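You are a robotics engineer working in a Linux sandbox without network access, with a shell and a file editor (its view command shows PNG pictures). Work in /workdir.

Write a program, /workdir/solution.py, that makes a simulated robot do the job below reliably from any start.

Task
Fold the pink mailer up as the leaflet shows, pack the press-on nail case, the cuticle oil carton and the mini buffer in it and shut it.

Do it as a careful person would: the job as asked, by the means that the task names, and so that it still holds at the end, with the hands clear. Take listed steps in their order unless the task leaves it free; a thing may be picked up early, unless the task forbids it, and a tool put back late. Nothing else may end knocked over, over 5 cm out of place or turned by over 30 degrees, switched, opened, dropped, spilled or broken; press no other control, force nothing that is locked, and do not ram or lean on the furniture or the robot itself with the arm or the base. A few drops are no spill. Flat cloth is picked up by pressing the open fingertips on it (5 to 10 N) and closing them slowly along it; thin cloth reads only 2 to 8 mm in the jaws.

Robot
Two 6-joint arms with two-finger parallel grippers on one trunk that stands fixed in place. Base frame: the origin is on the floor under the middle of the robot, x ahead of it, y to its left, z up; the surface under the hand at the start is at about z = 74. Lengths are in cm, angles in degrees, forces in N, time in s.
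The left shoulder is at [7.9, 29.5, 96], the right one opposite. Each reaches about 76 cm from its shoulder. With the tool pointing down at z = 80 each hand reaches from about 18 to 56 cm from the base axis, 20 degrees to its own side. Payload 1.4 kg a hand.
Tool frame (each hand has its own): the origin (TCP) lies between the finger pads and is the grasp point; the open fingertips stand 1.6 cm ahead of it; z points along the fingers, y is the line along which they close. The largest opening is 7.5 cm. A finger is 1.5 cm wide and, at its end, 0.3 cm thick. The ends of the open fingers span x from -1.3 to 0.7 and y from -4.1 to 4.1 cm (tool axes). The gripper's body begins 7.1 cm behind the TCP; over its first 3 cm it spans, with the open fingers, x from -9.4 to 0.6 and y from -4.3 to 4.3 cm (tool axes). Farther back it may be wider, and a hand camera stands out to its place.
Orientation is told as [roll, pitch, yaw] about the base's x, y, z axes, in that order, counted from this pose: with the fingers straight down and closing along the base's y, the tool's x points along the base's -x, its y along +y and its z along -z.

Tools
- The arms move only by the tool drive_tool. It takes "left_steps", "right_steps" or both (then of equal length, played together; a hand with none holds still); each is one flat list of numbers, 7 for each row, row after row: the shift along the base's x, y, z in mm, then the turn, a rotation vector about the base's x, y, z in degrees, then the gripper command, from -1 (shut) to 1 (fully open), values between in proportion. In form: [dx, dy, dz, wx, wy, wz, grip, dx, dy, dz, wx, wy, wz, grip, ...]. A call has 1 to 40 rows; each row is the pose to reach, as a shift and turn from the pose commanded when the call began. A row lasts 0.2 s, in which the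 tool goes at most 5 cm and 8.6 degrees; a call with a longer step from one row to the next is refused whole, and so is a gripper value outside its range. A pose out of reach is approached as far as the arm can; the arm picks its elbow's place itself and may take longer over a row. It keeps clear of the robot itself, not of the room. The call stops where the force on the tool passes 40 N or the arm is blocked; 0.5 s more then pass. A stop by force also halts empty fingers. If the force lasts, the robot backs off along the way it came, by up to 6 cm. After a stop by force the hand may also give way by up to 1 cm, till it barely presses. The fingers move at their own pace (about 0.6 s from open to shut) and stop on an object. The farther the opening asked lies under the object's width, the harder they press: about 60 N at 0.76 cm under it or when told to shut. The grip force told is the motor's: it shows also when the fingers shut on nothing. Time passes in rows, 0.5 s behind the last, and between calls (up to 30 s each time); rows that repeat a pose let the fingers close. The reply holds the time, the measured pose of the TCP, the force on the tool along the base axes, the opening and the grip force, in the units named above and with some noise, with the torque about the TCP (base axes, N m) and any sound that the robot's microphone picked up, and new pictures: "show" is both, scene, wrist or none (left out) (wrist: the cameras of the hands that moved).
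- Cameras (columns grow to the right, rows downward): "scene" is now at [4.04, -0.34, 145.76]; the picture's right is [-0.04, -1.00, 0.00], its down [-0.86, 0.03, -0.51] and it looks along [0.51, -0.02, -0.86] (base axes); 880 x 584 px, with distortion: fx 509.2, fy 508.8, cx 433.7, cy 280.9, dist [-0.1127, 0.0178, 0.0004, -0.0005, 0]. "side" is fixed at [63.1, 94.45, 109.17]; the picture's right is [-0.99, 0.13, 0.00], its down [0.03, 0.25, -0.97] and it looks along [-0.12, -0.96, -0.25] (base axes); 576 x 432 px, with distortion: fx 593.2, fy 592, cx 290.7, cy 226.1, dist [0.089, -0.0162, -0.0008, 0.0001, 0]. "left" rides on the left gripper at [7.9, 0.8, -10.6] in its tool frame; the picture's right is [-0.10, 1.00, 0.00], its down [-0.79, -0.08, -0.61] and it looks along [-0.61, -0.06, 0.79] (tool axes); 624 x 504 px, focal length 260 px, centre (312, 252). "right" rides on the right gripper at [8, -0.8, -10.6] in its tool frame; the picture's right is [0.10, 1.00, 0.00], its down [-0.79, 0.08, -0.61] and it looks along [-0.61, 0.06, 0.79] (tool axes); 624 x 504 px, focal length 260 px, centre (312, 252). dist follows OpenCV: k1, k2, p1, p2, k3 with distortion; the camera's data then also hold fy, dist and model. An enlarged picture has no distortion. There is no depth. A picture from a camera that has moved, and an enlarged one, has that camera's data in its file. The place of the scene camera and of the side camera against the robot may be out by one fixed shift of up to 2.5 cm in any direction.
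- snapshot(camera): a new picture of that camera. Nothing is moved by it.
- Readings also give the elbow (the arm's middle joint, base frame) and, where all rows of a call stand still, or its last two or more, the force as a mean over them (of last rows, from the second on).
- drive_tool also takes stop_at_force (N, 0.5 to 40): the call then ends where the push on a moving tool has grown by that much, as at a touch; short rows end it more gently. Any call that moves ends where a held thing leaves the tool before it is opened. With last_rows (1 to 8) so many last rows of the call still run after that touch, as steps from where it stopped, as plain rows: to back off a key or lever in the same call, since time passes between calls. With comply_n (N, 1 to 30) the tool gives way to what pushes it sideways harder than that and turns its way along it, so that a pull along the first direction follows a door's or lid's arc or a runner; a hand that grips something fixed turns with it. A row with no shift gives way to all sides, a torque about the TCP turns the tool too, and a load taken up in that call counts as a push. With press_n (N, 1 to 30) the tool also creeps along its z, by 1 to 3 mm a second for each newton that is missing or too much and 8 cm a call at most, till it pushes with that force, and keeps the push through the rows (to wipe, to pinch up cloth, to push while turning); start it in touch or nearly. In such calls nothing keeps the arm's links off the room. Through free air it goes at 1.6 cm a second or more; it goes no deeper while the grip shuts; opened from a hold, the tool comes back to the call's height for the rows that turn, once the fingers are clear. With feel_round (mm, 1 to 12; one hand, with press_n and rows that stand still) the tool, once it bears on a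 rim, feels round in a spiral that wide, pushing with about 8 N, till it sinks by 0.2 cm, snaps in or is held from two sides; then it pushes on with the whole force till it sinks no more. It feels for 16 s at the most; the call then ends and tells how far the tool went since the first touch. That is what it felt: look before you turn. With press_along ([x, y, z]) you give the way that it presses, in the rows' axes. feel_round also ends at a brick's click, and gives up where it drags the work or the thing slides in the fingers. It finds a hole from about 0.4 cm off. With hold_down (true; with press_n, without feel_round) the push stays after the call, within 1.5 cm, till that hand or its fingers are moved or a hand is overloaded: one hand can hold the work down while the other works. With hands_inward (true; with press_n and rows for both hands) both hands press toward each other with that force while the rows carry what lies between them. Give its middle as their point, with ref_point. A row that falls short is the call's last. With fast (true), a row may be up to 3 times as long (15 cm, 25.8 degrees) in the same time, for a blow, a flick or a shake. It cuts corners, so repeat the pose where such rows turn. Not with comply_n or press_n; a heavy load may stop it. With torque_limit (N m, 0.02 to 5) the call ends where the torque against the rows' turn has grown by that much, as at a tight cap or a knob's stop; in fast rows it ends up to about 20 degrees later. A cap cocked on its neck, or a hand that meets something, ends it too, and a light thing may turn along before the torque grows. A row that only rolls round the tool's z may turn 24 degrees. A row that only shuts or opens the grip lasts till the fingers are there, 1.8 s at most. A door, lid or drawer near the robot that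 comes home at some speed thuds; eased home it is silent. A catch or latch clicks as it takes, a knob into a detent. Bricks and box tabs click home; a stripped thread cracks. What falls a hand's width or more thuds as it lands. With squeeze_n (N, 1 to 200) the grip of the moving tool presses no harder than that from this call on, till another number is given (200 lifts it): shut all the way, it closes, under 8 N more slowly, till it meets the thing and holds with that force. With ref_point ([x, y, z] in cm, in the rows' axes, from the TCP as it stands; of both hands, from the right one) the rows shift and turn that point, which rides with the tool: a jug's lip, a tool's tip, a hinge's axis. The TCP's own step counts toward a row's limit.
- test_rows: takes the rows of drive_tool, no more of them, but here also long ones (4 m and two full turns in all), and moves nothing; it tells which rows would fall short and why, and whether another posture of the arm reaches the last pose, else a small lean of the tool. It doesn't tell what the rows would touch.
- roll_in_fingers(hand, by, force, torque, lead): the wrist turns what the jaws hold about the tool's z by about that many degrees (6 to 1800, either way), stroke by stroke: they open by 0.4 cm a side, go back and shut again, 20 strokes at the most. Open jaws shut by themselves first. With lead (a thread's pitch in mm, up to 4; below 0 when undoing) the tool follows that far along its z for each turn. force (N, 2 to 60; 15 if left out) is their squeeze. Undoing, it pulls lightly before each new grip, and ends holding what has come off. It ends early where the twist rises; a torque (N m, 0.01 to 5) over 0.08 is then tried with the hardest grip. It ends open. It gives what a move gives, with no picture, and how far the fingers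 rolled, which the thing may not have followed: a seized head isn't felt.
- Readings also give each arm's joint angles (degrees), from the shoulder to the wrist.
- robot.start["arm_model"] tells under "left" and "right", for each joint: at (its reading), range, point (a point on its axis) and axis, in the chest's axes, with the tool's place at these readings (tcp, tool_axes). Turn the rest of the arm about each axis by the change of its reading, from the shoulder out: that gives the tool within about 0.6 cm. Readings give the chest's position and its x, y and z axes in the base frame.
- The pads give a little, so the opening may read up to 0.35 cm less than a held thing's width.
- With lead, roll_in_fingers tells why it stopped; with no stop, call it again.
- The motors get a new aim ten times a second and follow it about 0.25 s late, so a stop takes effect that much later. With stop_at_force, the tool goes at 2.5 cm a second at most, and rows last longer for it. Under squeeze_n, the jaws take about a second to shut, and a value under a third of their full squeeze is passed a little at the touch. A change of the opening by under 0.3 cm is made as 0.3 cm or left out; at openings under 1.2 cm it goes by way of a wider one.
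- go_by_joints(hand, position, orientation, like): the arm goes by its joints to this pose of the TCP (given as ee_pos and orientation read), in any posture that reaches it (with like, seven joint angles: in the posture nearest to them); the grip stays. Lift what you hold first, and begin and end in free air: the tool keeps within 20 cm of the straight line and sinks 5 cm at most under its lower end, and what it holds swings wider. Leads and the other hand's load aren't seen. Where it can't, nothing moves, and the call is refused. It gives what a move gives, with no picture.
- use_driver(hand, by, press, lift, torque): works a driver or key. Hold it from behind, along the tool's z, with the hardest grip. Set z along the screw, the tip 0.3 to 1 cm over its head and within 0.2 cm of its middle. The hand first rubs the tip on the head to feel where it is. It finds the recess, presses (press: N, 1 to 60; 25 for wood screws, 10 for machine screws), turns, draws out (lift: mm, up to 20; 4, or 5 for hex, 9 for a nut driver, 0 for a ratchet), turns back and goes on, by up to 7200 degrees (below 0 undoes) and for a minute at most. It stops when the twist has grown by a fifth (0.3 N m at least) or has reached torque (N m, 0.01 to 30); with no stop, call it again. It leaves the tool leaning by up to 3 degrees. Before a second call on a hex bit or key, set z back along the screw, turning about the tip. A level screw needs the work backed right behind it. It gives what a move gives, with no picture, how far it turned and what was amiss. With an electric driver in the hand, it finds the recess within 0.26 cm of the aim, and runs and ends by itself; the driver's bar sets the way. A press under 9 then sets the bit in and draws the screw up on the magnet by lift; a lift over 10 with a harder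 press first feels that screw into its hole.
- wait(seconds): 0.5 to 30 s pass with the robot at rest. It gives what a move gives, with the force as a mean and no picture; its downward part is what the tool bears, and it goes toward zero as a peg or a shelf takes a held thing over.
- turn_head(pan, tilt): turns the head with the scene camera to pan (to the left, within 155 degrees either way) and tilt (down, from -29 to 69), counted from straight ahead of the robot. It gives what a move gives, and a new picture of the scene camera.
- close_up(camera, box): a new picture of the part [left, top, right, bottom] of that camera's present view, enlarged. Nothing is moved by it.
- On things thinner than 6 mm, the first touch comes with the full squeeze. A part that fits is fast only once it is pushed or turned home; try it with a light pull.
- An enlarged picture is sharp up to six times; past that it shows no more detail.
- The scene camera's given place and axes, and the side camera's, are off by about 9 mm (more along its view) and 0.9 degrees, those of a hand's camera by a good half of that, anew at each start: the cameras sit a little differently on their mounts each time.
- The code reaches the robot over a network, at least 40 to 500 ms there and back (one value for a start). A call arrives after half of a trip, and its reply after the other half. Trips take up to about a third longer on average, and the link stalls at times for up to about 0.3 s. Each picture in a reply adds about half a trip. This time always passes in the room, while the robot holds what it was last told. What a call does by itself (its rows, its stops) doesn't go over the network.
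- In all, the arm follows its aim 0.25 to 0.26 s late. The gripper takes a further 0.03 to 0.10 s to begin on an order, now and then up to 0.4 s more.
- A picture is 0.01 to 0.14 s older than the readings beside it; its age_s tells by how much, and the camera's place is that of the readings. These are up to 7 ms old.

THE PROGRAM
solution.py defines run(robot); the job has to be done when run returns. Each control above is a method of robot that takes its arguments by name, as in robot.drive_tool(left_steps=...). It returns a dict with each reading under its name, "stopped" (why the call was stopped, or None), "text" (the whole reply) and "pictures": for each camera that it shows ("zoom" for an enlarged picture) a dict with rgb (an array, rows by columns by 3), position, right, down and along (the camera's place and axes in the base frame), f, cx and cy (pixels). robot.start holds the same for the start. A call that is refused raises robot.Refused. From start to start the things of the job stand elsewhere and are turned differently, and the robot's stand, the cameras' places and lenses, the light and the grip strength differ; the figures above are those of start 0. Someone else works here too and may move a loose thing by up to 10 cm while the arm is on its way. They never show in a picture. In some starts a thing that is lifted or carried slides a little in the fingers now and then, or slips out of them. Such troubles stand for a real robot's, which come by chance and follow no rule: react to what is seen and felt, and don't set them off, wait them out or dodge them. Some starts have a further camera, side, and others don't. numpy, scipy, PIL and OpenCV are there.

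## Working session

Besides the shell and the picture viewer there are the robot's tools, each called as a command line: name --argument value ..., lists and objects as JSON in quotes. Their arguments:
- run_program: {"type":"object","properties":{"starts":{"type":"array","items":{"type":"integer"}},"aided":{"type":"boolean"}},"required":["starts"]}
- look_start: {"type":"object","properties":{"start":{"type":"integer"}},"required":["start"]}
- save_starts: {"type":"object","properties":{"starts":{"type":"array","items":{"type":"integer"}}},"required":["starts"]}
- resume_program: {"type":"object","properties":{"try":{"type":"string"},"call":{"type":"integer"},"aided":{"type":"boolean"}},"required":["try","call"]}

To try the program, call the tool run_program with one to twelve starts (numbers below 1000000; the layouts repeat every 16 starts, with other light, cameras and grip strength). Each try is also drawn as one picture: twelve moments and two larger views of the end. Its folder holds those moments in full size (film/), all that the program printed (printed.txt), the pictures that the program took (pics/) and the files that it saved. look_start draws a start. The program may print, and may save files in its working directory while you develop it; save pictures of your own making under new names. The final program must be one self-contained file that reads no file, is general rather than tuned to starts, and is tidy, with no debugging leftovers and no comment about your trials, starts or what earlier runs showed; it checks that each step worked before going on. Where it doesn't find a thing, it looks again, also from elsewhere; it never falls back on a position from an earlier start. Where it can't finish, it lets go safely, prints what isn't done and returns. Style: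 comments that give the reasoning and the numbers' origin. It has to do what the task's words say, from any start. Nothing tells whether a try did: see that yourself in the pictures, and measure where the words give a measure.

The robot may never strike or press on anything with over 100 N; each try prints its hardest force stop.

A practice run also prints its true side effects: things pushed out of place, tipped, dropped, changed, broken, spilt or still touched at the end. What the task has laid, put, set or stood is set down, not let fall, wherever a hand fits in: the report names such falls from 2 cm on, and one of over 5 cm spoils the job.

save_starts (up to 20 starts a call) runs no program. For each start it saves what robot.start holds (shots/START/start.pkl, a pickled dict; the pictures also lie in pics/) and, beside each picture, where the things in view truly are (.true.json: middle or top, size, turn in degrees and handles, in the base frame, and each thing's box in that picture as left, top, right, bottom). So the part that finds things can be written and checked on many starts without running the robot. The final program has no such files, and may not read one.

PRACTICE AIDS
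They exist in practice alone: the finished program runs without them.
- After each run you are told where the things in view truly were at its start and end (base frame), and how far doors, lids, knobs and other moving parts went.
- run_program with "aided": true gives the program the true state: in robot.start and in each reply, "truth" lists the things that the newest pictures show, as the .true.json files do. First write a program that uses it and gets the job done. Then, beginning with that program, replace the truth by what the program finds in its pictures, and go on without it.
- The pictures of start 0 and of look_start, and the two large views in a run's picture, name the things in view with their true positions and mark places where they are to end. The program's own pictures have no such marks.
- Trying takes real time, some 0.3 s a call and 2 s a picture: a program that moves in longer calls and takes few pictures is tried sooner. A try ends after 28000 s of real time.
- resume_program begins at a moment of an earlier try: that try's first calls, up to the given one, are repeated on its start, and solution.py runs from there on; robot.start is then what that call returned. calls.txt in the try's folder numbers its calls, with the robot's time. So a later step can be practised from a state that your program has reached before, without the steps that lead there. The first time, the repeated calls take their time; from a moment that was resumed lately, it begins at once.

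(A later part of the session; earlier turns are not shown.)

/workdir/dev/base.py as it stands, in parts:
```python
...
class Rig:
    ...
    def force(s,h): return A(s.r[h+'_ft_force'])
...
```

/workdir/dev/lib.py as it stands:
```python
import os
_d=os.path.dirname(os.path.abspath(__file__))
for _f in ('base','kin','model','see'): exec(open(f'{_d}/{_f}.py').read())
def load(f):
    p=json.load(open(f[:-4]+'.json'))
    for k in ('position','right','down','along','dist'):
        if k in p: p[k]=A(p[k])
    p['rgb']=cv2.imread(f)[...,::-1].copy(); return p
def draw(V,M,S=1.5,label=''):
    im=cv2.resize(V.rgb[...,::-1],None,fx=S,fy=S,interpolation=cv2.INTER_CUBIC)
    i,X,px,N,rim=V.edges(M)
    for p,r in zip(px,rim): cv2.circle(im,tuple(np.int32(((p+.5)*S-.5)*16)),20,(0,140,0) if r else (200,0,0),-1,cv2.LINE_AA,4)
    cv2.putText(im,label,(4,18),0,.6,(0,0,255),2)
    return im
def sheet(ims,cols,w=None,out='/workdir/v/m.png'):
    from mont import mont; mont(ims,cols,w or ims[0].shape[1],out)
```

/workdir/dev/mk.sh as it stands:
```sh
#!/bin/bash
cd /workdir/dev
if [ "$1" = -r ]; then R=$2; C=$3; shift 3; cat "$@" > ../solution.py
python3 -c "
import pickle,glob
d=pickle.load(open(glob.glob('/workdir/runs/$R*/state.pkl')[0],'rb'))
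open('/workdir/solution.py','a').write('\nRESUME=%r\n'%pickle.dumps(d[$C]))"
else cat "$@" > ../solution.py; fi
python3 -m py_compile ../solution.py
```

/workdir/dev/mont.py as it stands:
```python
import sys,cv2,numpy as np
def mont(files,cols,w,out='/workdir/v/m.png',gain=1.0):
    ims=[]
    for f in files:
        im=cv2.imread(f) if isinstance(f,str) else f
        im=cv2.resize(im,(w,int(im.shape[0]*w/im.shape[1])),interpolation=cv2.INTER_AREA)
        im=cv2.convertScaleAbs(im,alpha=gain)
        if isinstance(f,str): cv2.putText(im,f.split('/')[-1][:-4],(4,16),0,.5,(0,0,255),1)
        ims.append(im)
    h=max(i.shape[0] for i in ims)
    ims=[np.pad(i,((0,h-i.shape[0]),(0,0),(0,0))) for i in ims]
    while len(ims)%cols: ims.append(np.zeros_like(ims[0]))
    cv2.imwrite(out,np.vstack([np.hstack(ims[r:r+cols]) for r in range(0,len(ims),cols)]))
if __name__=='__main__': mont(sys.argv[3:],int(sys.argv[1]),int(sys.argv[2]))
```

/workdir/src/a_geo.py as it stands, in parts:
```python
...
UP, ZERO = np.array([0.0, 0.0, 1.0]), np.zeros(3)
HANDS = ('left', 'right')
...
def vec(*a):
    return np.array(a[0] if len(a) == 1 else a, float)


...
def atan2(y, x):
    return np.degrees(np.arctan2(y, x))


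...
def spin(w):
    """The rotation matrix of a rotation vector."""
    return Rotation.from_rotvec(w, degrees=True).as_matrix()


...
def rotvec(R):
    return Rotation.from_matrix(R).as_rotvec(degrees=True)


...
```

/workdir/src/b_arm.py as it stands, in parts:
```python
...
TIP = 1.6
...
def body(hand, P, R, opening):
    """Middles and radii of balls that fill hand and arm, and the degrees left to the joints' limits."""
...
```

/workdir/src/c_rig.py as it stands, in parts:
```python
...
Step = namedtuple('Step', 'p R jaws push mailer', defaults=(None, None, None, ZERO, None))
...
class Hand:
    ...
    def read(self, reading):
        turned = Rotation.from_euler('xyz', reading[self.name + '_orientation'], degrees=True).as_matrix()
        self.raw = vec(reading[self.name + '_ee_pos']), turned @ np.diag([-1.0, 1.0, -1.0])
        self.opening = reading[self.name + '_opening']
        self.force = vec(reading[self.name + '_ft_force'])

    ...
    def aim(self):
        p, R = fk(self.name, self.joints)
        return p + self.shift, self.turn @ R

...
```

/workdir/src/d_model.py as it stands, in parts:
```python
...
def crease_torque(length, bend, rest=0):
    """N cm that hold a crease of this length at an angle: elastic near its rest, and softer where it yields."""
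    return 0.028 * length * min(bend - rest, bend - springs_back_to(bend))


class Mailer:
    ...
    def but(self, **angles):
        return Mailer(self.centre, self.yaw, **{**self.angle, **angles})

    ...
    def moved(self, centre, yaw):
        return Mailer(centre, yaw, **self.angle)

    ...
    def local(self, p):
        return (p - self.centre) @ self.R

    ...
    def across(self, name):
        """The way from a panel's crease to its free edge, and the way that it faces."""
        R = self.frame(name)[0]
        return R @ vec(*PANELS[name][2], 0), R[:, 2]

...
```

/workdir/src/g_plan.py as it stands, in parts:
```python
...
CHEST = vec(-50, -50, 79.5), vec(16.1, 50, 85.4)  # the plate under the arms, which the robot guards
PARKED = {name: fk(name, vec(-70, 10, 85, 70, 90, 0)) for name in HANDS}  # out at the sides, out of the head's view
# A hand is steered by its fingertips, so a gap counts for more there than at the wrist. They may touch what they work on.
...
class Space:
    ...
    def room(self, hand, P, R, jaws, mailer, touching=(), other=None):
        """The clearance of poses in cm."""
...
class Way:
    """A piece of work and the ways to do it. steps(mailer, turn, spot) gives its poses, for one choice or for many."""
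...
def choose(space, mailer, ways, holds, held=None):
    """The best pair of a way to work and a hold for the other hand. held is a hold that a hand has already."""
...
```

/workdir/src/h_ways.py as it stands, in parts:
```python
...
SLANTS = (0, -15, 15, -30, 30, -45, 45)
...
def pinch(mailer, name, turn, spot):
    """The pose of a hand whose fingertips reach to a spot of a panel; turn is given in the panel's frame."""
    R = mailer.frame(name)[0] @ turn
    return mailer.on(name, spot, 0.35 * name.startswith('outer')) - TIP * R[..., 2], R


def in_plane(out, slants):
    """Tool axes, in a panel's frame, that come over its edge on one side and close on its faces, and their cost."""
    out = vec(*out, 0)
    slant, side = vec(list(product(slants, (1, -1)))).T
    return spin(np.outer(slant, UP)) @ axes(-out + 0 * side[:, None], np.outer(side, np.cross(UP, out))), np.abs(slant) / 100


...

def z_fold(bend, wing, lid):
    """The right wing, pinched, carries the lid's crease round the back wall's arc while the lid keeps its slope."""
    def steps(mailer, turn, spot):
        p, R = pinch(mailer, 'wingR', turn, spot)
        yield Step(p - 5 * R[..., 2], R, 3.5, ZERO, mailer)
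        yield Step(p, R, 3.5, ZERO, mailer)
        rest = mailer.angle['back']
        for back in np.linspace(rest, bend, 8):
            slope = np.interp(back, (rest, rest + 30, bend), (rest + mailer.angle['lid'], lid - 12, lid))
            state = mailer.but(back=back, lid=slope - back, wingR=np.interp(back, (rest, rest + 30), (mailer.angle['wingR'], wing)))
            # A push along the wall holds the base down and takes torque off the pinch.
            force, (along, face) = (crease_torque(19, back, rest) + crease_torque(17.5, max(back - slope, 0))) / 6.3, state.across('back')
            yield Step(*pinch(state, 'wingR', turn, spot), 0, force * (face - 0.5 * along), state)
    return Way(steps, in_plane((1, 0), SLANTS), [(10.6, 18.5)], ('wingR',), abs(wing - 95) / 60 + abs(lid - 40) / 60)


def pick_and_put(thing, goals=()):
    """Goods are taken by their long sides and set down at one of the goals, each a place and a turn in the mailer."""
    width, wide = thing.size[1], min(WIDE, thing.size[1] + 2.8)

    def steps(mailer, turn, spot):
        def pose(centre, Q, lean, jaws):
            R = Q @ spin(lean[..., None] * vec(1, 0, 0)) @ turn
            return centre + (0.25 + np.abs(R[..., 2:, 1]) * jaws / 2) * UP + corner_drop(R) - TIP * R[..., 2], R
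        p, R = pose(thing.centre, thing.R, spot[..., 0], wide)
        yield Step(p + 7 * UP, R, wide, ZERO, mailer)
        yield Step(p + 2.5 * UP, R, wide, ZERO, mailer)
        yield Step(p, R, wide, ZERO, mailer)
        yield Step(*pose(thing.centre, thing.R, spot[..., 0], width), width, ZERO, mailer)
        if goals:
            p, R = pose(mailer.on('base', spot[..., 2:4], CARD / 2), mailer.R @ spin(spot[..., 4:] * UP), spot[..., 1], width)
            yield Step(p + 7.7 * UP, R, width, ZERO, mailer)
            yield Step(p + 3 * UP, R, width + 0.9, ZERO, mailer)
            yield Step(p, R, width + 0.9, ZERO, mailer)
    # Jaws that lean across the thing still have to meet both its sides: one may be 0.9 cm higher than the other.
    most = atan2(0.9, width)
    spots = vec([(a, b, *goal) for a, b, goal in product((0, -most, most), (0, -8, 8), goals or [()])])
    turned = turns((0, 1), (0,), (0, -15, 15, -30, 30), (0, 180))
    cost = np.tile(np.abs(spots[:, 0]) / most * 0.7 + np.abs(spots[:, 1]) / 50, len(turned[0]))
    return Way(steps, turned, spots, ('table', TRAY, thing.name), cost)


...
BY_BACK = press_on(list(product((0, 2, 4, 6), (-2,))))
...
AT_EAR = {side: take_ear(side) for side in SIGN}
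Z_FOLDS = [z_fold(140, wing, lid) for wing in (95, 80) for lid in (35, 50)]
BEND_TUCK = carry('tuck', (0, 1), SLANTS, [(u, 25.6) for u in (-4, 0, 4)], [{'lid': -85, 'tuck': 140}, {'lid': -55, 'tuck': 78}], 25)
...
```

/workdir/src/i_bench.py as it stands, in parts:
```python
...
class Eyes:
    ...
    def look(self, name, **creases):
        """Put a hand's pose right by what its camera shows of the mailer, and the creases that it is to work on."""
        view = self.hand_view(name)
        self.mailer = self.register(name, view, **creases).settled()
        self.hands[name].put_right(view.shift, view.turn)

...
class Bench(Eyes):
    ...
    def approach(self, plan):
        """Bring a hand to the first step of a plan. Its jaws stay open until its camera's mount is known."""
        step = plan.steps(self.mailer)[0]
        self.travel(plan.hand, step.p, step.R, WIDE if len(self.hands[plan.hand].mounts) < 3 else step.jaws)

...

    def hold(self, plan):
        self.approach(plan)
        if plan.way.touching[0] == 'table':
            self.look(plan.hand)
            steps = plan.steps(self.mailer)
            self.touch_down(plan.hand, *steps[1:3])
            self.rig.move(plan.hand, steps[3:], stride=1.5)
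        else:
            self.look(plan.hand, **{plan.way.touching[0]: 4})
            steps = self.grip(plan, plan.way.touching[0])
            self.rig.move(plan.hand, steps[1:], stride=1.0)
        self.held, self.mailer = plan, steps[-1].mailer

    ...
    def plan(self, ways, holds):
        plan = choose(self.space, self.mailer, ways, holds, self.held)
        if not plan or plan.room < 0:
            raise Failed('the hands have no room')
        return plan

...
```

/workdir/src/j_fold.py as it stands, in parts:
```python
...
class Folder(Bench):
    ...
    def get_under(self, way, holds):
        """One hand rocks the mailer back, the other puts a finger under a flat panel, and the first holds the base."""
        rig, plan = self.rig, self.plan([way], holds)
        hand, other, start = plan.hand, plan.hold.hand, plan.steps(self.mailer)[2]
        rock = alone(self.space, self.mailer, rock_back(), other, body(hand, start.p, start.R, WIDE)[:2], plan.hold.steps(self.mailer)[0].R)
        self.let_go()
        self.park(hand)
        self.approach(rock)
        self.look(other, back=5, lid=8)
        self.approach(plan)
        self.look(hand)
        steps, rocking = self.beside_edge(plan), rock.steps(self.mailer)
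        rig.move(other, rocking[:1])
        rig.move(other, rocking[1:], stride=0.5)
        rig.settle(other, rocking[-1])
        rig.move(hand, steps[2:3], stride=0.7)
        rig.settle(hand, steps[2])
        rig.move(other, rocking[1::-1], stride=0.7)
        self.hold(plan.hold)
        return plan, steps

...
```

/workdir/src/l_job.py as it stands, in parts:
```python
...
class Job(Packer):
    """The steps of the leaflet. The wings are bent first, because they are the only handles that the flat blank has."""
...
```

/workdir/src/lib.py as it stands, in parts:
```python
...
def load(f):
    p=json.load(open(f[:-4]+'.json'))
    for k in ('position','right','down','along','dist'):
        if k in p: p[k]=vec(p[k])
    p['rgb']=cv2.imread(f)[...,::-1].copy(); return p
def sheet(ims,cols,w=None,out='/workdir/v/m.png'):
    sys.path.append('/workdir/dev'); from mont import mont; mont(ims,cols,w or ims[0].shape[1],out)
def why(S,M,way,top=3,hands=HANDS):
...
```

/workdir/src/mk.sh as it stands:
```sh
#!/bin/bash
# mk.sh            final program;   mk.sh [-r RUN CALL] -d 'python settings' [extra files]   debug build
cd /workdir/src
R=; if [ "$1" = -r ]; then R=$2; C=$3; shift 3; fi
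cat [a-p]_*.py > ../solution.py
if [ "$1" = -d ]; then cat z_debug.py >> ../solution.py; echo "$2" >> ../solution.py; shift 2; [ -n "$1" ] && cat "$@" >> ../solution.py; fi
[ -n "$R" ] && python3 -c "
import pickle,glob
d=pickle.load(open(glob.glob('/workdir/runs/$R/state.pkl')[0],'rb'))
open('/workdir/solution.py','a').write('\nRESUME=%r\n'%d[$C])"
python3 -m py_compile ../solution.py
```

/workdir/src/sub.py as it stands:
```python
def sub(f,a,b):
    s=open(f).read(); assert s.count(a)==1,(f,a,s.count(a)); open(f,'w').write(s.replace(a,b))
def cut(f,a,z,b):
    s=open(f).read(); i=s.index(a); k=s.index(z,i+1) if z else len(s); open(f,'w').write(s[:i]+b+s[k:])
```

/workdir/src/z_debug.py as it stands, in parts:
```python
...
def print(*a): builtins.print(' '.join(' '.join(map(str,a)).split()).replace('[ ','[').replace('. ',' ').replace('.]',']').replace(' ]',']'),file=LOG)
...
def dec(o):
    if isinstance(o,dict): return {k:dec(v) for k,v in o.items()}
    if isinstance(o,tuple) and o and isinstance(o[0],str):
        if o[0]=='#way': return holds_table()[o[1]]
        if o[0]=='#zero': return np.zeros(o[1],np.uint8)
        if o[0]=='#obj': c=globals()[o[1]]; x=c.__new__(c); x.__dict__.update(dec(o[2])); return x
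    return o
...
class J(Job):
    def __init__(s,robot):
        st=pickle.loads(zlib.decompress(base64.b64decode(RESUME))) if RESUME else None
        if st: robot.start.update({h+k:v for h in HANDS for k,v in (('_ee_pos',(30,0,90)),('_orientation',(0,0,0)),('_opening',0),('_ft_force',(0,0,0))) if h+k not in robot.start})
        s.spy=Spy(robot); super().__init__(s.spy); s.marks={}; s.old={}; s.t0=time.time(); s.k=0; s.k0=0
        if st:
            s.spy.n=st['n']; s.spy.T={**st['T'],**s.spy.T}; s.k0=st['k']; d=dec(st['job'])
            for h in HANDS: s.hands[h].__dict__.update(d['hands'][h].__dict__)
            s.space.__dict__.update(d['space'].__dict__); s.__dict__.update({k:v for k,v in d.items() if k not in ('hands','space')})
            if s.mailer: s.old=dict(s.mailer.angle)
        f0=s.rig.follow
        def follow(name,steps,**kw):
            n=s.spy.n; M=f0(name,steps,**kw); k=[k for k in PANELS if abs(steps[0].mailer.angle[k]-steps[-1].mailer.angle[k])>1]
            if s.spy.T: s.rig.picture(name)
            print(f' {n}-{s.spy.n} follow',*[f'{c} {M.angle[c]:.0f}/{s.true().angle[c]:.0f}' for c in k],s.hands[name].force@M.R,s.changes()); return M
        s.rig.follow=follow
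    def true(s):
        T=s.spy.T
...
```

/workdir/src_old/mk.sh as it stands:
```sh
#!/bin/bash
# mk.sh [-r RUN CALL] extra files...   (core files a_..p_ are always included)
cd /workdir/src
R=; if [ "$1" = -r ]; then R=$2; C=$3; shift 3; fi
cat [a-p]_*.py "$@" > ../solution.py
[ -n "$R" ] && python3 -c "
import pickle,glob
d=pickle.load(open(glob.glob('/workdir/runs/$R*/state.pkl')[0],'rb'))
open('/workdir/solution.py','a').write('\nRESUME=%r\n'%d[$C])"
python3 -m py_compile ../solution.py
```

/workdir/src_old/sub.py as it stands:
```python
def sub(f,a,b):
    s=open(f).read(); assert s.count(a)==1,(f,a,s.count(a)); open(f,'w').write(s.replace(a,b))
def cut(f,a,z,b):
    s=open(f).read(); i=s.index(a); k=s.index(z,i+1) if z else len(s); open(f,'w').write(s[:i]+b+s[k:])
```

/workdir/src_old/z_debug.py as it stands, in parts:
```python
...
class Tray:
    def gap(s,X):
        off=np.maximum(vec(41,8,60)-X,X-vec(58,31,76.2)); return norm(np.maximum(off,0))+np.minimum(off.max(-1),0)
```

```bash
cd /workdir/runs; cat 103_start3/log.txt; echo; cat 103_start5/log.txt
```

```text
== 0 find the mailer (0s, t=0)
3 stock d[-1.2 1.1]-1 {x=39.0 y=-27.4 yaw=-127}
== 3 bend the wings (13s, t=10)
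5 look r by2.1 [-1 1.8 0.2][3 -5 -1] d[-1.2 1.1]-1
14 stock d[-0 -0.9]-1 {x=38.0 y=-18.0}
14 PLAN flip_up 1.1 r [14 19] z[-0.1 -0 -1] x[-0 -1 0] | l [-5 10] z[0 0.5 -0.8] x[1 -0 0]
17 look l by1.4 [-0.6 -1.2 0.4][-0 -2 -3] d[-0 -0.9]-1
22 look r by1.6 [-0.6 -1.5 0.7][-1 -5 -1] d[-0.1 -0.8]-1
24 look r by0.3 [-0.4 -1.5 0.4][-0 -5 -1] d[-0.1 -0.8]-1
31 measure r by0.3 [-0.2 -1.3 0.3][-1 -6 -1] wingR~14/15 d[0 -0.8]-1 {wingR=15}
31 PLAN sweep_over 0.7 r [14 19] z[-0.1 0 -1] x[-0 -1 0] | l [-5 10] z[0 0.5 -0.8] x[1 0 0]
33 look r by0.8 [-0.9 -1.7 0.4][-2 -6 -1] wingR~14/15 d[0 -0.8]-1
35 feel -0.42
38-59 follow wingR 168/172 [5.3 -3.2 22.6] {wingR=172 y=-19.2 yaw=-122}
64 measure r by1.2 [0.3 -1.7 -0.3][-1 -6 -2] wingR~91/103 d[0 -0.8]-1 {wingR=103}
== 64 bend the wings (259s, t=124)
69 look r by1.0 [-0.5 -1.3 0.2][1 -7 -1] wingR~90/103 d[0.1 -0.9]-1
73 grip wingR 0.19
79 stock d[0.6 0.3]-0 {wingR=90 x=32.5 y=-10.5 yaw=-87}
79 PLAN flip_up 2.5 l [-14 19] z[0.1 0.4 -0.9] x[0 -0.9 -0.4] | r [5 10] z[0 0.4 -0.9] x[-0.5 -0.8 -0.3]
81 look r by0.8 [0.1 0.6 0.8][3 -6 -1] d[0.6 0.3]-0
87 look l by0.8 [0 -0.7 0.6][2 -2 -2] d[0.6 0.3]-0
89 look l by0.3 [0.1 -0.4 0.7][1 -2 -3] d[0.6 0.3]-0
96 measure l by0.4 [0.2 -0.6 0.4][1 -2 -3] wingL~16/16 d[0.5 0.4]-1 {wingL=16}
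96 PLAN sweep_over 1.0 l [-14 19] z[0.2 0.3 -0.9] x[0.1 -1 -0.2] | r [5 10] z[0 0.4 -0.9] x[-0.5 -0.8 -0.3]
98 look l by0.4 [0.2 -0.2 0.4][1 -4 -2] wingL~17/16 d[0.5 0.4]-1
100 feel -0.39
103-112 follow wingL 168/168 [-5 -4.7 2.3] {wingL=168}
117 measure l by0.1 [0.1 -0.1 0][1 -3 -3] wingL~86/88 d[0.5 0.3]-1 {wingL=88}
== 117 raise the back wall (494s, t=239)
122 look r by0.7 [0.4 0.5 0.2][2 -6 -0] wingR~93/90 d[0.6 0.3]-1
124 grip wingR 0.19
130 stock d[0.4 0.4]-1 {wingR=93 x=36.2 y=-13.1 yaw=-144}
130 PLAN z_fold 2.5 r [10.6 18.5] z[-0.2 0.6 -0.8] x[-0 -0.8 -0.6] | l [0 -2] z[0 0.5 -0.8] x[0.5 -0.7 -0.5]
133 look l by0.5 [0.3 0.1 0.2][0 -3 -3] d[0.4 0.4]-1
138 look r by0.2 [-0.1 0.1 0.2][-1 -6 -1] wingR~89/93 d[0.4 0.4]-1
141 grip wingR 0.23
148-152 follow back 140/143 lid -105/-101 [4.6 6.2 8.9] {back=143 lid=-101 bearR=-18 wingR=82 bearL=-4}
162 stock back~71/69 lid~-51/-48 d[0.4 0.4]-1 {back=69 lid=-48 bearR=-4 wingR=88}
== 162 raise the front wall (733s, t=354)
162 PLAN sweep_over 1.9 l [-4 -12.2] z[0.3 0.2 -0.9] x[1 -0.1 0.2] | r [3 2.5] z[-0.4 -0 -0.9] x[0.8 -0.5 -0.3]
164 look r by0.1 [0.1 0.1 0.2][2 -6 -0] back~69/69 lid~-50/-48 d[0.4 0.4]-1
167 look l by0.5 [0.1 0.1 0.7][1 -4 -2] d[0.4 0.4]-1
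178 look r by0.0 [0.1 0.1 0.2][2 -6 -0] d[0.3 0.5]-0 {back=63 lid=-51 TILT 9}
Trying to raise the front wall: the right hand does not see the mailer where it was.
187 stock front~0/1 d[0.4 0.4]-1
== 187 raise the front wall (825s, t=421)
187 PLAN sweep_over 1.9 l [-4 -12.2] z[0.3 0.2 -0.9] x[1 -0.1 0.2] | r [3 2.5] z[-0.4 0 -0.9] x[0.8 -0.5 -0.3]
189 look r by0.3 [0.1 0.1 0.5][2 -6 -0] back~64/64 lid~-53/-51 d[0.4 0.4]-1
192 look l by0.5 [0.2 0.2 0.3][0 -4 -2] d[0.4 0.4]-1
203 look r by0.0 [0.1 0.1 0.5][2 -6 -0] d[0.4 0.4]-1 {TILT 7}
Trying to raise the front wall: the right hand does not see the mailer where it was.
212 stock front~0/1 d[0.4 0.3]-1
== 212 raise the front wall (926s, t=487)
212 PLAN sweep_over 1.9 l [-4 -12.2] z[0.3 0.2 -0.9] x[1 -0.1 0.2] | r [3 2.5] z[-0.4 0 -0.9] x[0.8 -0.5 -0.3]
214 look r by0.2 [0.1 -0 0.5][2 -6 -0] back~64/63 lid~-53/-52 d[0.4 0.3]-1
217 look l by0.4 [0.1 0.2 0.4][1 -4 -2] d[0.4 0.3]-1
227 look r by1.5 [-0.3 1.5 0.2][-2 -9 -0] d[0.4 0.3]-1 {TILT 6}
232-237 follow front 25/18 [-0.5 -4 -8.4] {front=18}
242 measure l by0.5 [0.5 0.2 -0][-0 -5 -3] front~0/5 d[0.5 0.3]-1 {front=5}
== 242 raise the front wall (1030s, t=544)

== 0 find the mailer (0s, t=0)
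3 stock d[-0.2 1.6]-0 {x=30.6 y=-13.9 yaw=-106}
== 3 bend the wings (15s, t=12)
6 look l by1.1 [-0.5 1 -0.2][1 -2 2] d[-0.2 1.6]-0
15 stock d[0.4 0.6]-0 {x=29.2 y=-10.2}
15 PLAN flip_up 2.2 l [-14 19] z[0.1 0.4 -0.9] x[0 -0.9 -0.4] | r [5 10] z[-0.2 0 -1] x[-0.5 -0.9 0.1]
Trying to bend the wings: the right hand found no free way.
17 stock wingR~0/0 wingL~0/0 d[0.4 0.6]-0
== 17 bend the wings (101s, t=54)
17 PLAN flip_up 2.5 r [14 19] z[-0.1 0.2 -1] x[-0 -1 -0.2] | l [-5 10] z[0.1 0.1 -1] x[0.5 -0.9 -0]
20 look l by0.5 [0.2 0.4 -0.1][1 -1 2] d[0.4 0.6]-0
Trying to bend the wings: the right hand found no free way.
29 stock wingR~0/0 wingL~0/0 d[0.2 0.4]0
== 29 bend the wings (163s, t=98)
29 PLAN flip_up 2.5 r [14 19] z[-0.1 0.2 -1] x[-0 -1 -0.2] | l [-1 10] z[0.1 0.1 -1] x[0.5 -0.9 -0]
32 look l by0.5 [0.3 0.4 -0.1][1 -1 2] d[0.2 0.4]0
Trying to bend the wings: the right hand found no free way.
41 stock wingR~0/0 wingL~0/0 d[0.2 0.2]-1 {y=-9.5}
== 41 bend the wings (232s, t=138)
```

```bash
cd /workdir/runs; cat 103_start2/log.txt
```

```text
== 0 find the mailer (0s, t=0)
3 stock d[-1.7 1.9]1 {x=44.9 y=-24.7 yaw=-71}
== 3 bend the wings (15s, t=13)
5 look r by2.2 [-2 0.9 0.1][-0 -1 -4] d[-1.7 1.9]1
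14 stock d[0.2 0.8]0 {x=39.4 y=-17.4 yaw=-77}
17 look r by0.2 [-0.1 -0.1 -0.1][-1 -1 -5] d[0.2 0.8]0
26 stock d[0.3 0.8]1 {x=34.4 y=-14.0}
26 PLAN flip_up 2.5 l [-14 19] z[0.1 0.4 -0.9] x[0 -0.9 -0.4] | r [5 10] z[-0.1 0.1 -1] x[-0.5 -0.9 -0]
28 look r by0.6 [0.3 0.5 0.1][-1 1 -4] d[0.3 0.8]1
34 look l by0.7 [-0.3 0.3 0.6][-0 -2 2] d[0.3 0.8]1
36 look l by0.3 [-0.6 0.3 0.7][-0 -2 2] d[0.3 0.8]1
43 measure l by0.4 [-0.3 0.2 0.4][-0 -2 2] wingL~21/21 d[0.3 0.7]1 {wingL=21}
43 PLAN sweep_over 2.5 l [-14 19] z[0.2 0.3 -0.9] x[0.1 -1 -0.3] | r [5 10] z[-0.1 0.1 -1] x[-0.5 -0.9 -0]
45 look l by0.3 [-0.4 0.5 0.4][0 -1 2] wingL~21/21 d[0.3 0.7]1
49-59 follow wingL 168/172 [-11 -7.7 6.1] {wingL=172}
64 measure l by0.3 [-0.2 0.4 0.4][1 -1 3] wingL~85/97 d[0.3 0.7]1 {wingL=97}
== 64 bend the wings (304s, t=158)
69 look r by0.3 [-0.1 0.2 -0.2][1 -0 -3] wingL~89/97 d[0.3 0.7]1
73 grip wingL 0.2
79 stock d[0.4 0.6]0 {wingL=89 x=35.5 y=-11.7 yaw=-135}
79 PLAN flip_up 2.3 r [14 19] z[-0.1 -0 -1] x[-0 -1 0] | l [-5 10] z[0 0.4 -0.9] x[1 0 0]
82 look l by0.8 [0.1 0.5 -0][-0 -2 2] d[0.4 0.6]0
87 look r by1.0 [0.8 0.7 0.2][-1 1 -4] d[0.4 0.6]0
89 look r by0.3 [0.8 1 0.3][-1 2 -4] d[0.4 0.6]0
96 measure r by0.2 [0.9 1 0.2][-1 1 -4] wingR~25/26 d[0.4 0.5]1 {wingR=26}
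96 PLAN sweep_over 2.5 r [14 19] z[-0.1 -0.3 -0.9] x[0 -1 0.3] | l [-5 10] z[-0 0.4 -0.9] x[1 -0 0]
98 look r by0.2 [1 0.9 0.3][-0 4 -2] wingR~26/26 d[0.4 0.5]1
102-111 follow wingR 168/172 [7.7 -8.7 5] {wingR=172}
116 measure r by0.4 [0.8 0.7 0.1][-2 1 -3] wingR~87/94 d[0.4 0.5]1 {wingR=94}
== 116 raise the back wall (540s, t=273)
116 PLAN z_fold 2.5 r [10.6 18.5] z[-0.2 0.6 -0.8] x[-0 -0.8 -0.6] | l [0 -2] z[0 0.5 -0.8] x[0.5 -0.7 -0.5]
120 look l by0.3 [-0 0.2 0.1][-1 -1 2] wingR~87/94 d[0.5 0.5]1
125 look r by0.3 [0.7 0.7 0.1][-1 0 -4] wingR~85/94 d[0.4 0.5]1
129 grip wingR 0.2
136-141 follow back 120/62 lid -87/4 [2.8 15.3 19.4] {back=62 lid=4 wingR=81 y=-12.5 yaw=-138}
151 stock back~32/28 lid~0/-1 d[0.2 0.2]1 {back=28 lid=-1 wingR=85}
== 151 raise the back wall (726s, t=358)
151 PLAN z_fold 2.5 r [10.6 18.5] z[-0.2 0.6 -0.8] x[0 -0.8 -0.6] | l [0 -2] z[-0 0.5 -0.8] x[0.5 -0.7 -0.5]
154 look l by1.0 [0.2 0.5 0.2][-2 -1 0] d[0.2 0.2]1
159 look r by0.9 [-0.5 0.6 0.3][-2 -5 -3] wingR~87/85 d[0.2 0.2]1
162 grip wingR 0.2
169-174 follow back 125/56 lid -92/4 [1.6 16.8 21.4] {back=56 lid=4}
184 stock back~33/29 lid~-9/-2 d[0.2 0.1]0 {back=29 lid=-2 wingR=90 x=36.2}
== 184 raise the back wall (897s, t=439)
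184 PLAN z_fold 2.5 r [10.6 18.5] z[-0.2 0.6 -0.8] x[0 -0.8 -0.6] | l [0 -2] z[0.4 0.4 -0.8] x[-0.4 -0.8 -0.5]
187 look l by0.4 [-0.4 -0.2 0][1 -1 3] lid~-9/-2 d[0.2 0.1]0
192 look r by0.2 [0.4 0 0.1][2 -0 -4] lid~-9/-2 wingR~84/90 d[0.2 0.1]0
196 grip wingR 0.2
>> 207 right hand out of reach, approached as far as the arm can: row 1 (row 1: the arm would meet the robot's body; short by 0.7 cm and 1.0 degrees)
Trying to raise the back wall: the right hand stopped: out of reach.
216 stock back~26/25 lid~-8/1 wingR~85/82 d[0.2 0.1]1 {back=25 lid=1 wingR=82 yaw=-143}
== 216 raise the back wall (1056s, t=516)
```

```bash
cd /workdir; python3 dev/mont.py 3 620 runs/103_start3/fit0064.jpg runs/103_start3/fit0064h.jpg runs/103_start3/fit0069.jpg runs/103_start2/fit0064.jpg runs/103_start2/fit0064h.jpg runs/103_start2/fit0069.jpg
```

```text
(no output)
```

View /workdir/v/m.png

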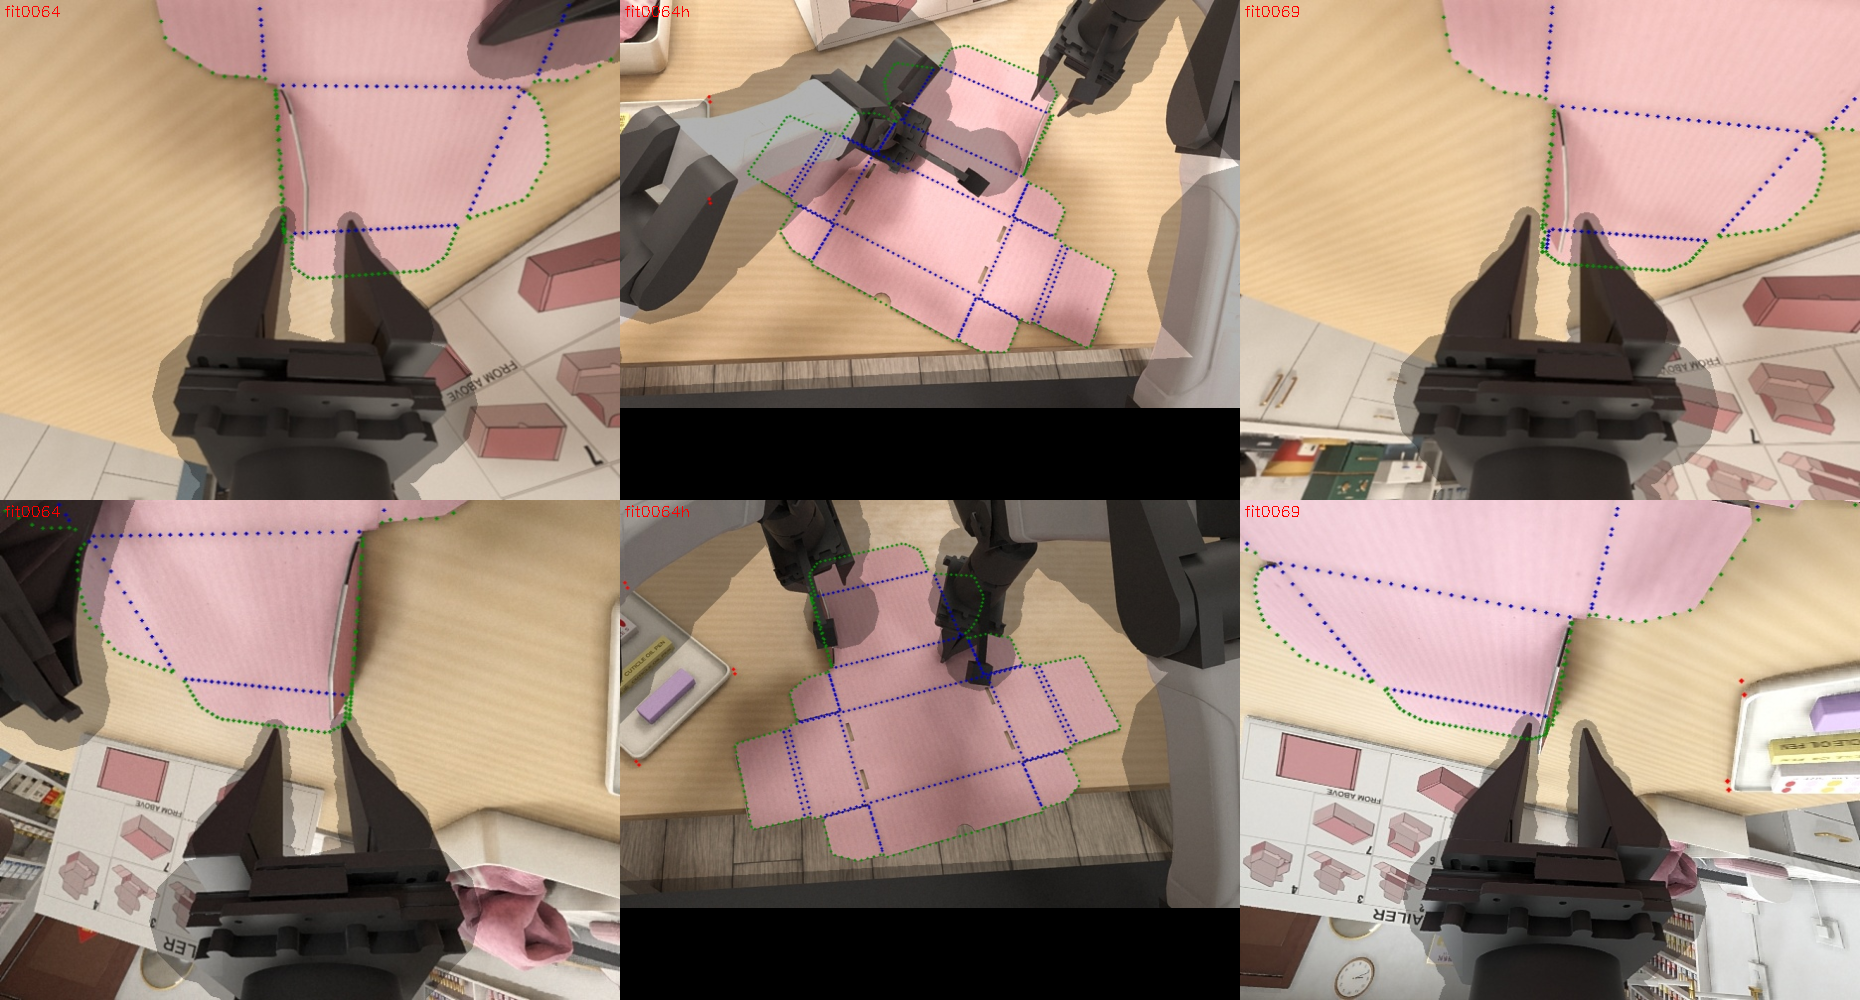

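```bash
cd /workdir; ls runs/103_start3/pics | tail -8; python3 dev/mont.py 3 620 runs/103_start3/fit0167.jpg runs/103_start3/fit0178.jpg runs/103_start3/fit0227.jpg $(ls runs/103_start3/pics/*left.png | tail -2) runs/103_start3/fit0242h.jpg; sed -n '215,242p' runs/103_start3/calls.txt | cut -c1-150
```

```text
264_right.json
264_right.png
274_left.json
274_left.png
279_zoom.json
279_zoom.png
280_left.json
280_left.png
215 507.8 s drive_tool
216 508.7 s drive_tool
217 509.0 s snapshot
218 510.5 s drive_tool
219 511.9 s drive_tool
220 512.8 s drive_tool
221 516.1 s drive_tool
222 517.1 s drive_tool
223 518.5 s drive_tool
224 519.4 s drive_tool
225 522.3 s drive_tool
226 526.9 s drive_tool
227 527.1 s snapshot
228 528.7 s drive_tool
229 530.9 s drive_tool
230 532.4 s drive_tool
231 533.4 s drive_tool
232 535.0 s drive_tool
233 536.1 s drive_tool
234 537.2 s drive_tool
235 538.4 s drive_tool
236 539.5 s drive_tool
237 539.7 s snapshot
238 541.4 s drive_tool
239 542.6 s drive_tool
240 543.5 s drive_tool
241 543.7 s close_up
242 544.1 s snapshot
```

View /workdir/v/m.png

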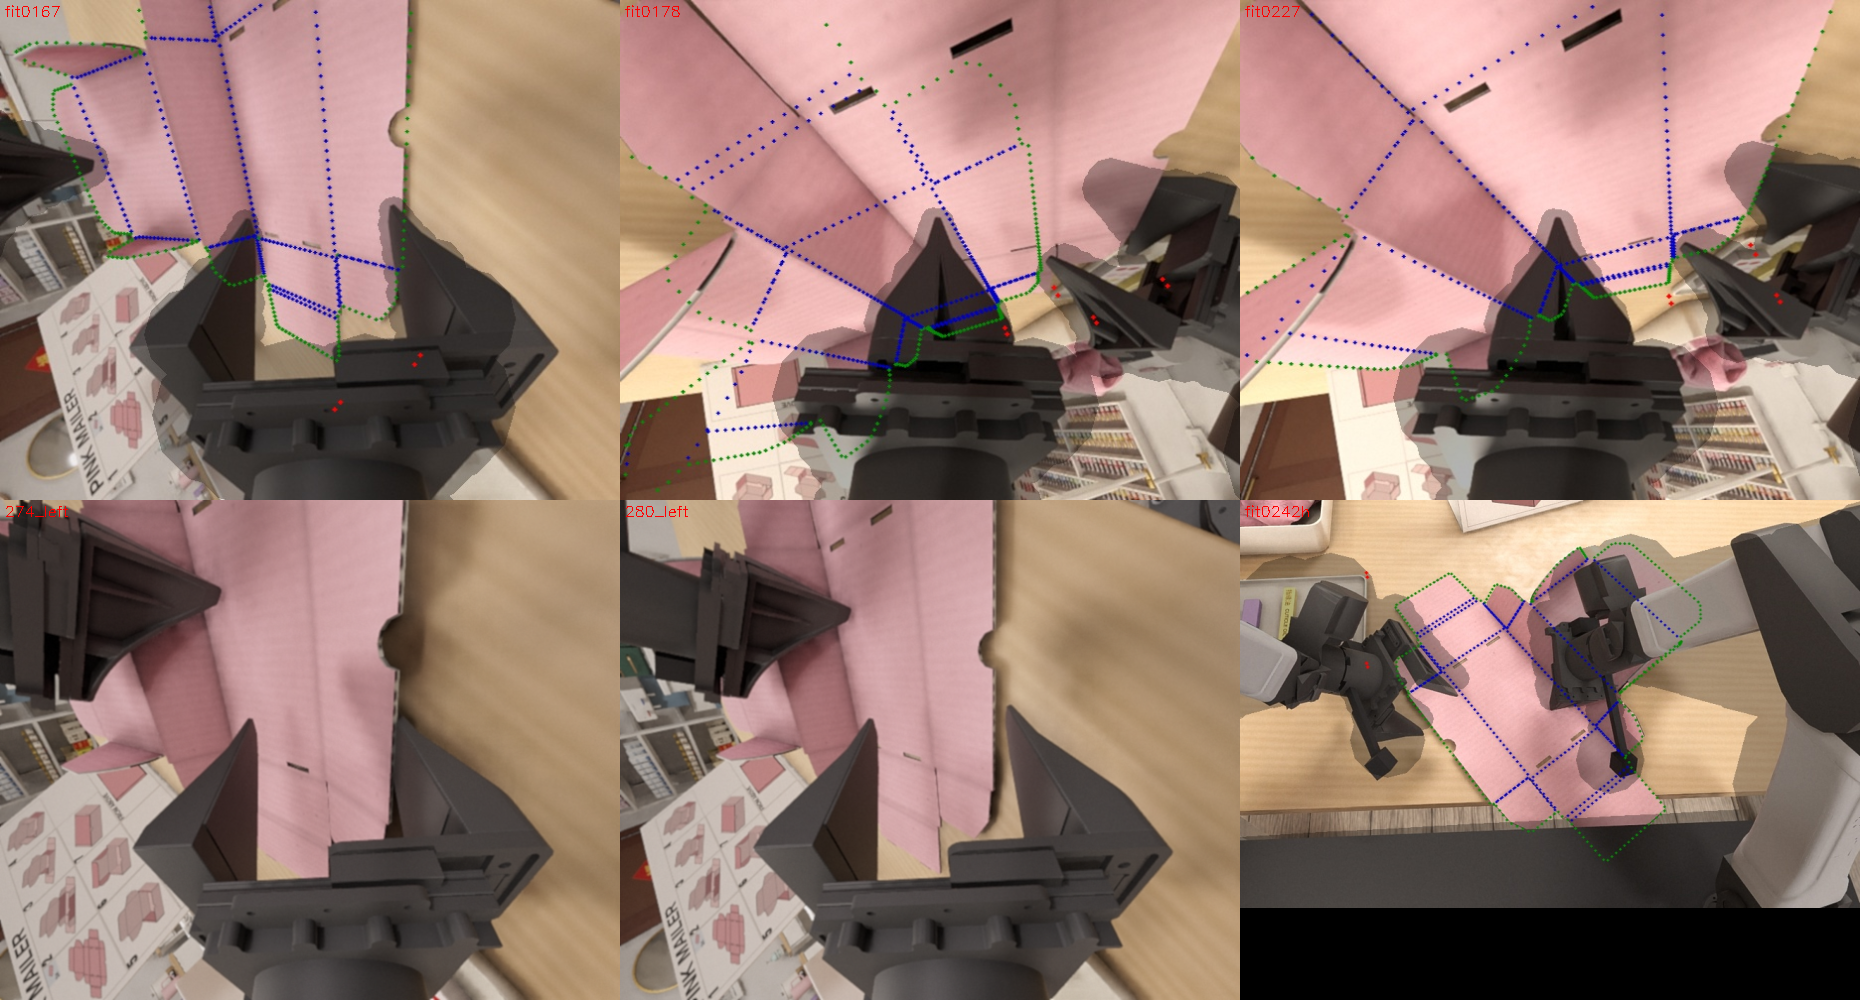

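```bash
cd /workdir/src; python3 - <<'EOF'
from sub import *
sub('z_debug.py',"        s.rig.follow=follow\n","""        s.rig.follow=follow; m0=s.rig.move; TR=open('trace.txt','w',buffering=1)
        def move(name,steps,*a,**kw):
            try: m0(name,steps,*a,**kw)
            finally:
                h,M=s.hands[name],s.mailer
                if M: builtins.print(' '.join(f"{s.spy.n} {name[0]} tip{M.local(h.pose[0]+TIP*h.pose[1][:,2])} lag{(h.aim[0]-h.pose[0])@M.R} {(rotvec(h.aim[1]@h.pose[1].T)@M.R).round()} push{(h.push@M.R).round()} F{(h.force@M.R).round()} o{h.opening}".split()).replace('[ ','[').replace('. ',' ').replace('.]',']').replace(' ]',']'),file=TR)
        s.rig.move=move
""")
open('lib.py','a').write('''
def state(run,n):
    import zlib,base64
    src=open('/workdir/src/z_debug.py').read(); exec(src[src.index('def holds_table'):src.index('class Quit')],globals())
    st=pickle.loads(zlib.decompress(base64.b64decode(pickle.load(open(f'/workdir/runs/{run}/state.pkl','rb'))[n])))
    j=Job.__new__(Job); j.__dict__.update(dec(st['job'])); return j
''')
EOF
cat > t2.py <<'EOF'
from lib import *
j=state('103_start5',17); S,M=j.space,j.mailer
p,R=PARKED['right']; X,r,_=body('right',p,R,7.5); g=S.table.gap(X)-r; print(p,g.min(),X[g.argmin()],S.room('right',p[None],R[None],7.5,M))
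T=S.table; im=np.uint8(np.dstack([T.free*8+128,T.inside*8+128,(T.free<0)*255]).clip(0,255))[::-1,::-1]
sheet([cv2.imread('/workdir/runs/103_start5/fit0017h.jpg'),cv2.imread('/workdir/runs/103_start5/fit0003h.jpg'),im.copy()],3,500)
EOF
python3 t2.py
```

```text
[ 17.45 -61.47 101.5 ] 4.2097672511256015 [ 22.38 -61.14 106.43] [3.]
```

View /workdir/v/m.png

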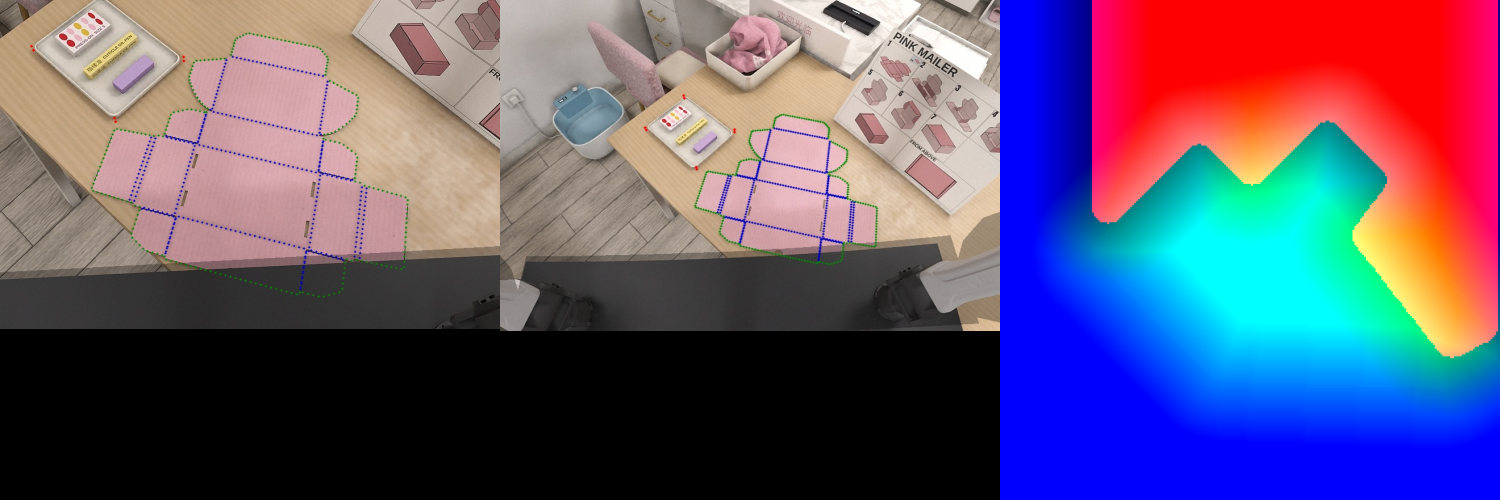

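```bash
cd /workdir/src; python3 - <<'EOF'
from sub import *
sub('g_plan.py',"vec(-70, 10, 85, 70, 90, 0)) for name in HANDS}  # out at the sides, out of the head's view","vec(-25, 0, 75, 80, 90, 0)) for name in HANDS}  # high at the sides, out of the head's view")
sub('h_ways.py','''    """The right wing, pinched, carries the lid's crease round the back wall's arc while the lid keeps its slope."""''','''    """The right wing, pinched, carries the lid's crease round the back wall's arc while the lid keeps its slope.

    Stiff card would turn in the pinch, so the hand leans back until the fingers' heels all but lie on the lid.
    """''')
sub('h_ways.py',"""    return Way(steps, in_plane((1, 0), SLANTS), [(10.6, 18.5)], ('wingR',), abs(wing - 95) / 60 + abs(lid - 40) / 60)""",
"""    return Way(steps, [a[1:] for a in in_plane((1, 0), (32,))], [(9.7, 17.5)], ('wingR', 'lid'), abs(wing - 95) / 60 + abs(lid - 40) / 60)""")
sub('h_ways.py',"(rest + mailer.angle['lid'], lid - 12, lid))","(rest + mailer.angle['lid'], rest / 2 + 10, lid))")
sub('h_ways.py',"for wing in (95, 80) for lid in (35, 50)]","for wing in (92, 78, 106) for lid in (35, 50)]")
sub('i_bench.py',"""    def hold(self, plan):
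        self.approach(plan)
        if plan.way.touching[0] == 'table':
            self.look(plan.hand)
""","""    def hold(self, plan, look=True):
        self.approach(plan)
        if plan.way.touching[0] == 'table':
            if look:
                self.look(plan.hand)
""")
sub('j_fold.py',"        self.hold(plan.hold)\n","        self.hold(plan.hold, look=False)\n")
EOF
cat > t2.py <<'EOF'
from lib import *
j=state('103_start2',116); S,M=j.space,j.mailer
for yaw in (-160,-145,-135,-120,-105,-90):
    m=M.moved((36,-12),yaw).but(wingR=94); p=choose(S,m,Z_FOLDS,[BY_BACK]); print(yaw,p and (round(p.room,2),Z_FOLDS.index(p.way),p.hand))
why(S,M,Z_FOLDS[0],1)
EOF
python3 t2.py; ./mk.sh -r 103_start2 116 -d 'MAX_TRIES=1'
```

```text
-160 (np.float64(0.4), 0, 'right')
-145 (np.float64(0.34), 0, 'right')
-135 None
-120 None
-105 None
-90 None
   l 0 z [-0.  -0.5 -0.8] x [ 0.  -0.8  0.5] [ 9.7 17.5] reach -58.6@0 wingR 0.4@5[-0 -1 -5.] table 0.7@1[-0 -0  1.]
   r 0 z [-0.  -0.5 -0.8] x [ 0.  -0.8  0.5] [ 9.7 17.5] J4 -1.9@0 wingR 0.4@5[-0 -1 -5.] table 0.7@1[-0 -0  1.]
```

```bash
cd /workdir/src; python3 - <<'EOF'
from sub import *
cut('h_ways.py','def z_fold(','def pick_and_put','''def z_fold(bend, wing, lid):
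    """The right wing, pinched, carries the lid's crease round the back wall's arc while the lid keeps its slope.

    A pinch holds little torque, so the lid may turn in it until, at 30 degrees, it lies against the fingers' heels.
    """
    def steps(mailer, turn, spot):
        p, R = pinch(mailer, 'wingR', turn, spot)
        yield Step(p - 5 * R[..., 2], R, 3.5, ZERO, mailer)
        yield Step(p, R, 3.5, ZERO, mailer)
        rest, first = mailer.angle['back'], mailer.angle['back'] + mailer.angle['lid']
        play = 30 - atan2(-turn[..., 1:2, 2], -turn[..., 0:1, 2])
        for back in np.linspace(rest, bend, 9):
            slope = np.interp(back, (rest, rest + 25, rest + 50, bend), (first, max(first, 25), max(first, 25), lid))
            state = mailer.but(back=back, lid=slope - back, wingR=np.interp(back, (rest, rest + 30), (mailer.angle['wingR'], wing)))
            p, held = pinch(state, 'wingR', turn, spot)
            R = held @ spin(np.minimum(slope - first, play) * np.sign(held[..., 1] @ state.u)[..., None] * (0, -1, 0))
            # A push along the wall holds the base down and takes torque off the pinch.
            force, (along, face) = (crease_torque(19, back, rest) + crease_torque(17.5, max(back - slope, 0))) / 6.3, state.across('back')
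            yield Step(p + 0.6 * (held - R)[..., 2], R, 0, force * (face - 0.5 * along), state)
    R, cost = in_plane((1, 0), (0, 12, 24, -12))
    return Way(steps, (R[1::2], cost[1::2]), [(10.3, 18)], ('wingR',), abs(wing - 92) / 60 + abs(lid - 40) / 60)


''')
EOF
python3 t2.py; ./mk.sh -r 103_start2 116 -d 'MAX_TRIES=1'
```

```text
-160 (np.float64(1.34), 0, 'right')
-145 (np.float64(1.34), 0, 'right')
-135 (np.float64(1.34), 0, 'right')
-120 (np.float64(0.85), 0, 'right')
-105 (np.float64(0.85), 0, 'right')
-90 (np.float64(0.63), 2, 'right')
   l 3 z [-0.1  0.2 -1. ] x [-0.  -1.  -0.2] [10.3 18. ] reach -27.2@1 wingR 0.7@8[-3 -1 -4.] table 1.5@1[ 0 -0  1.]
   r 1 z [-0.1 -0.2 -1. ] x [ 0.  -1.   0.2] [10.3 18. ] wingR 1.3@2[-3  1 -4.] table 1.5@1[-0 -0  1.] tuck 3.2@8[-9  1 -5.]
```

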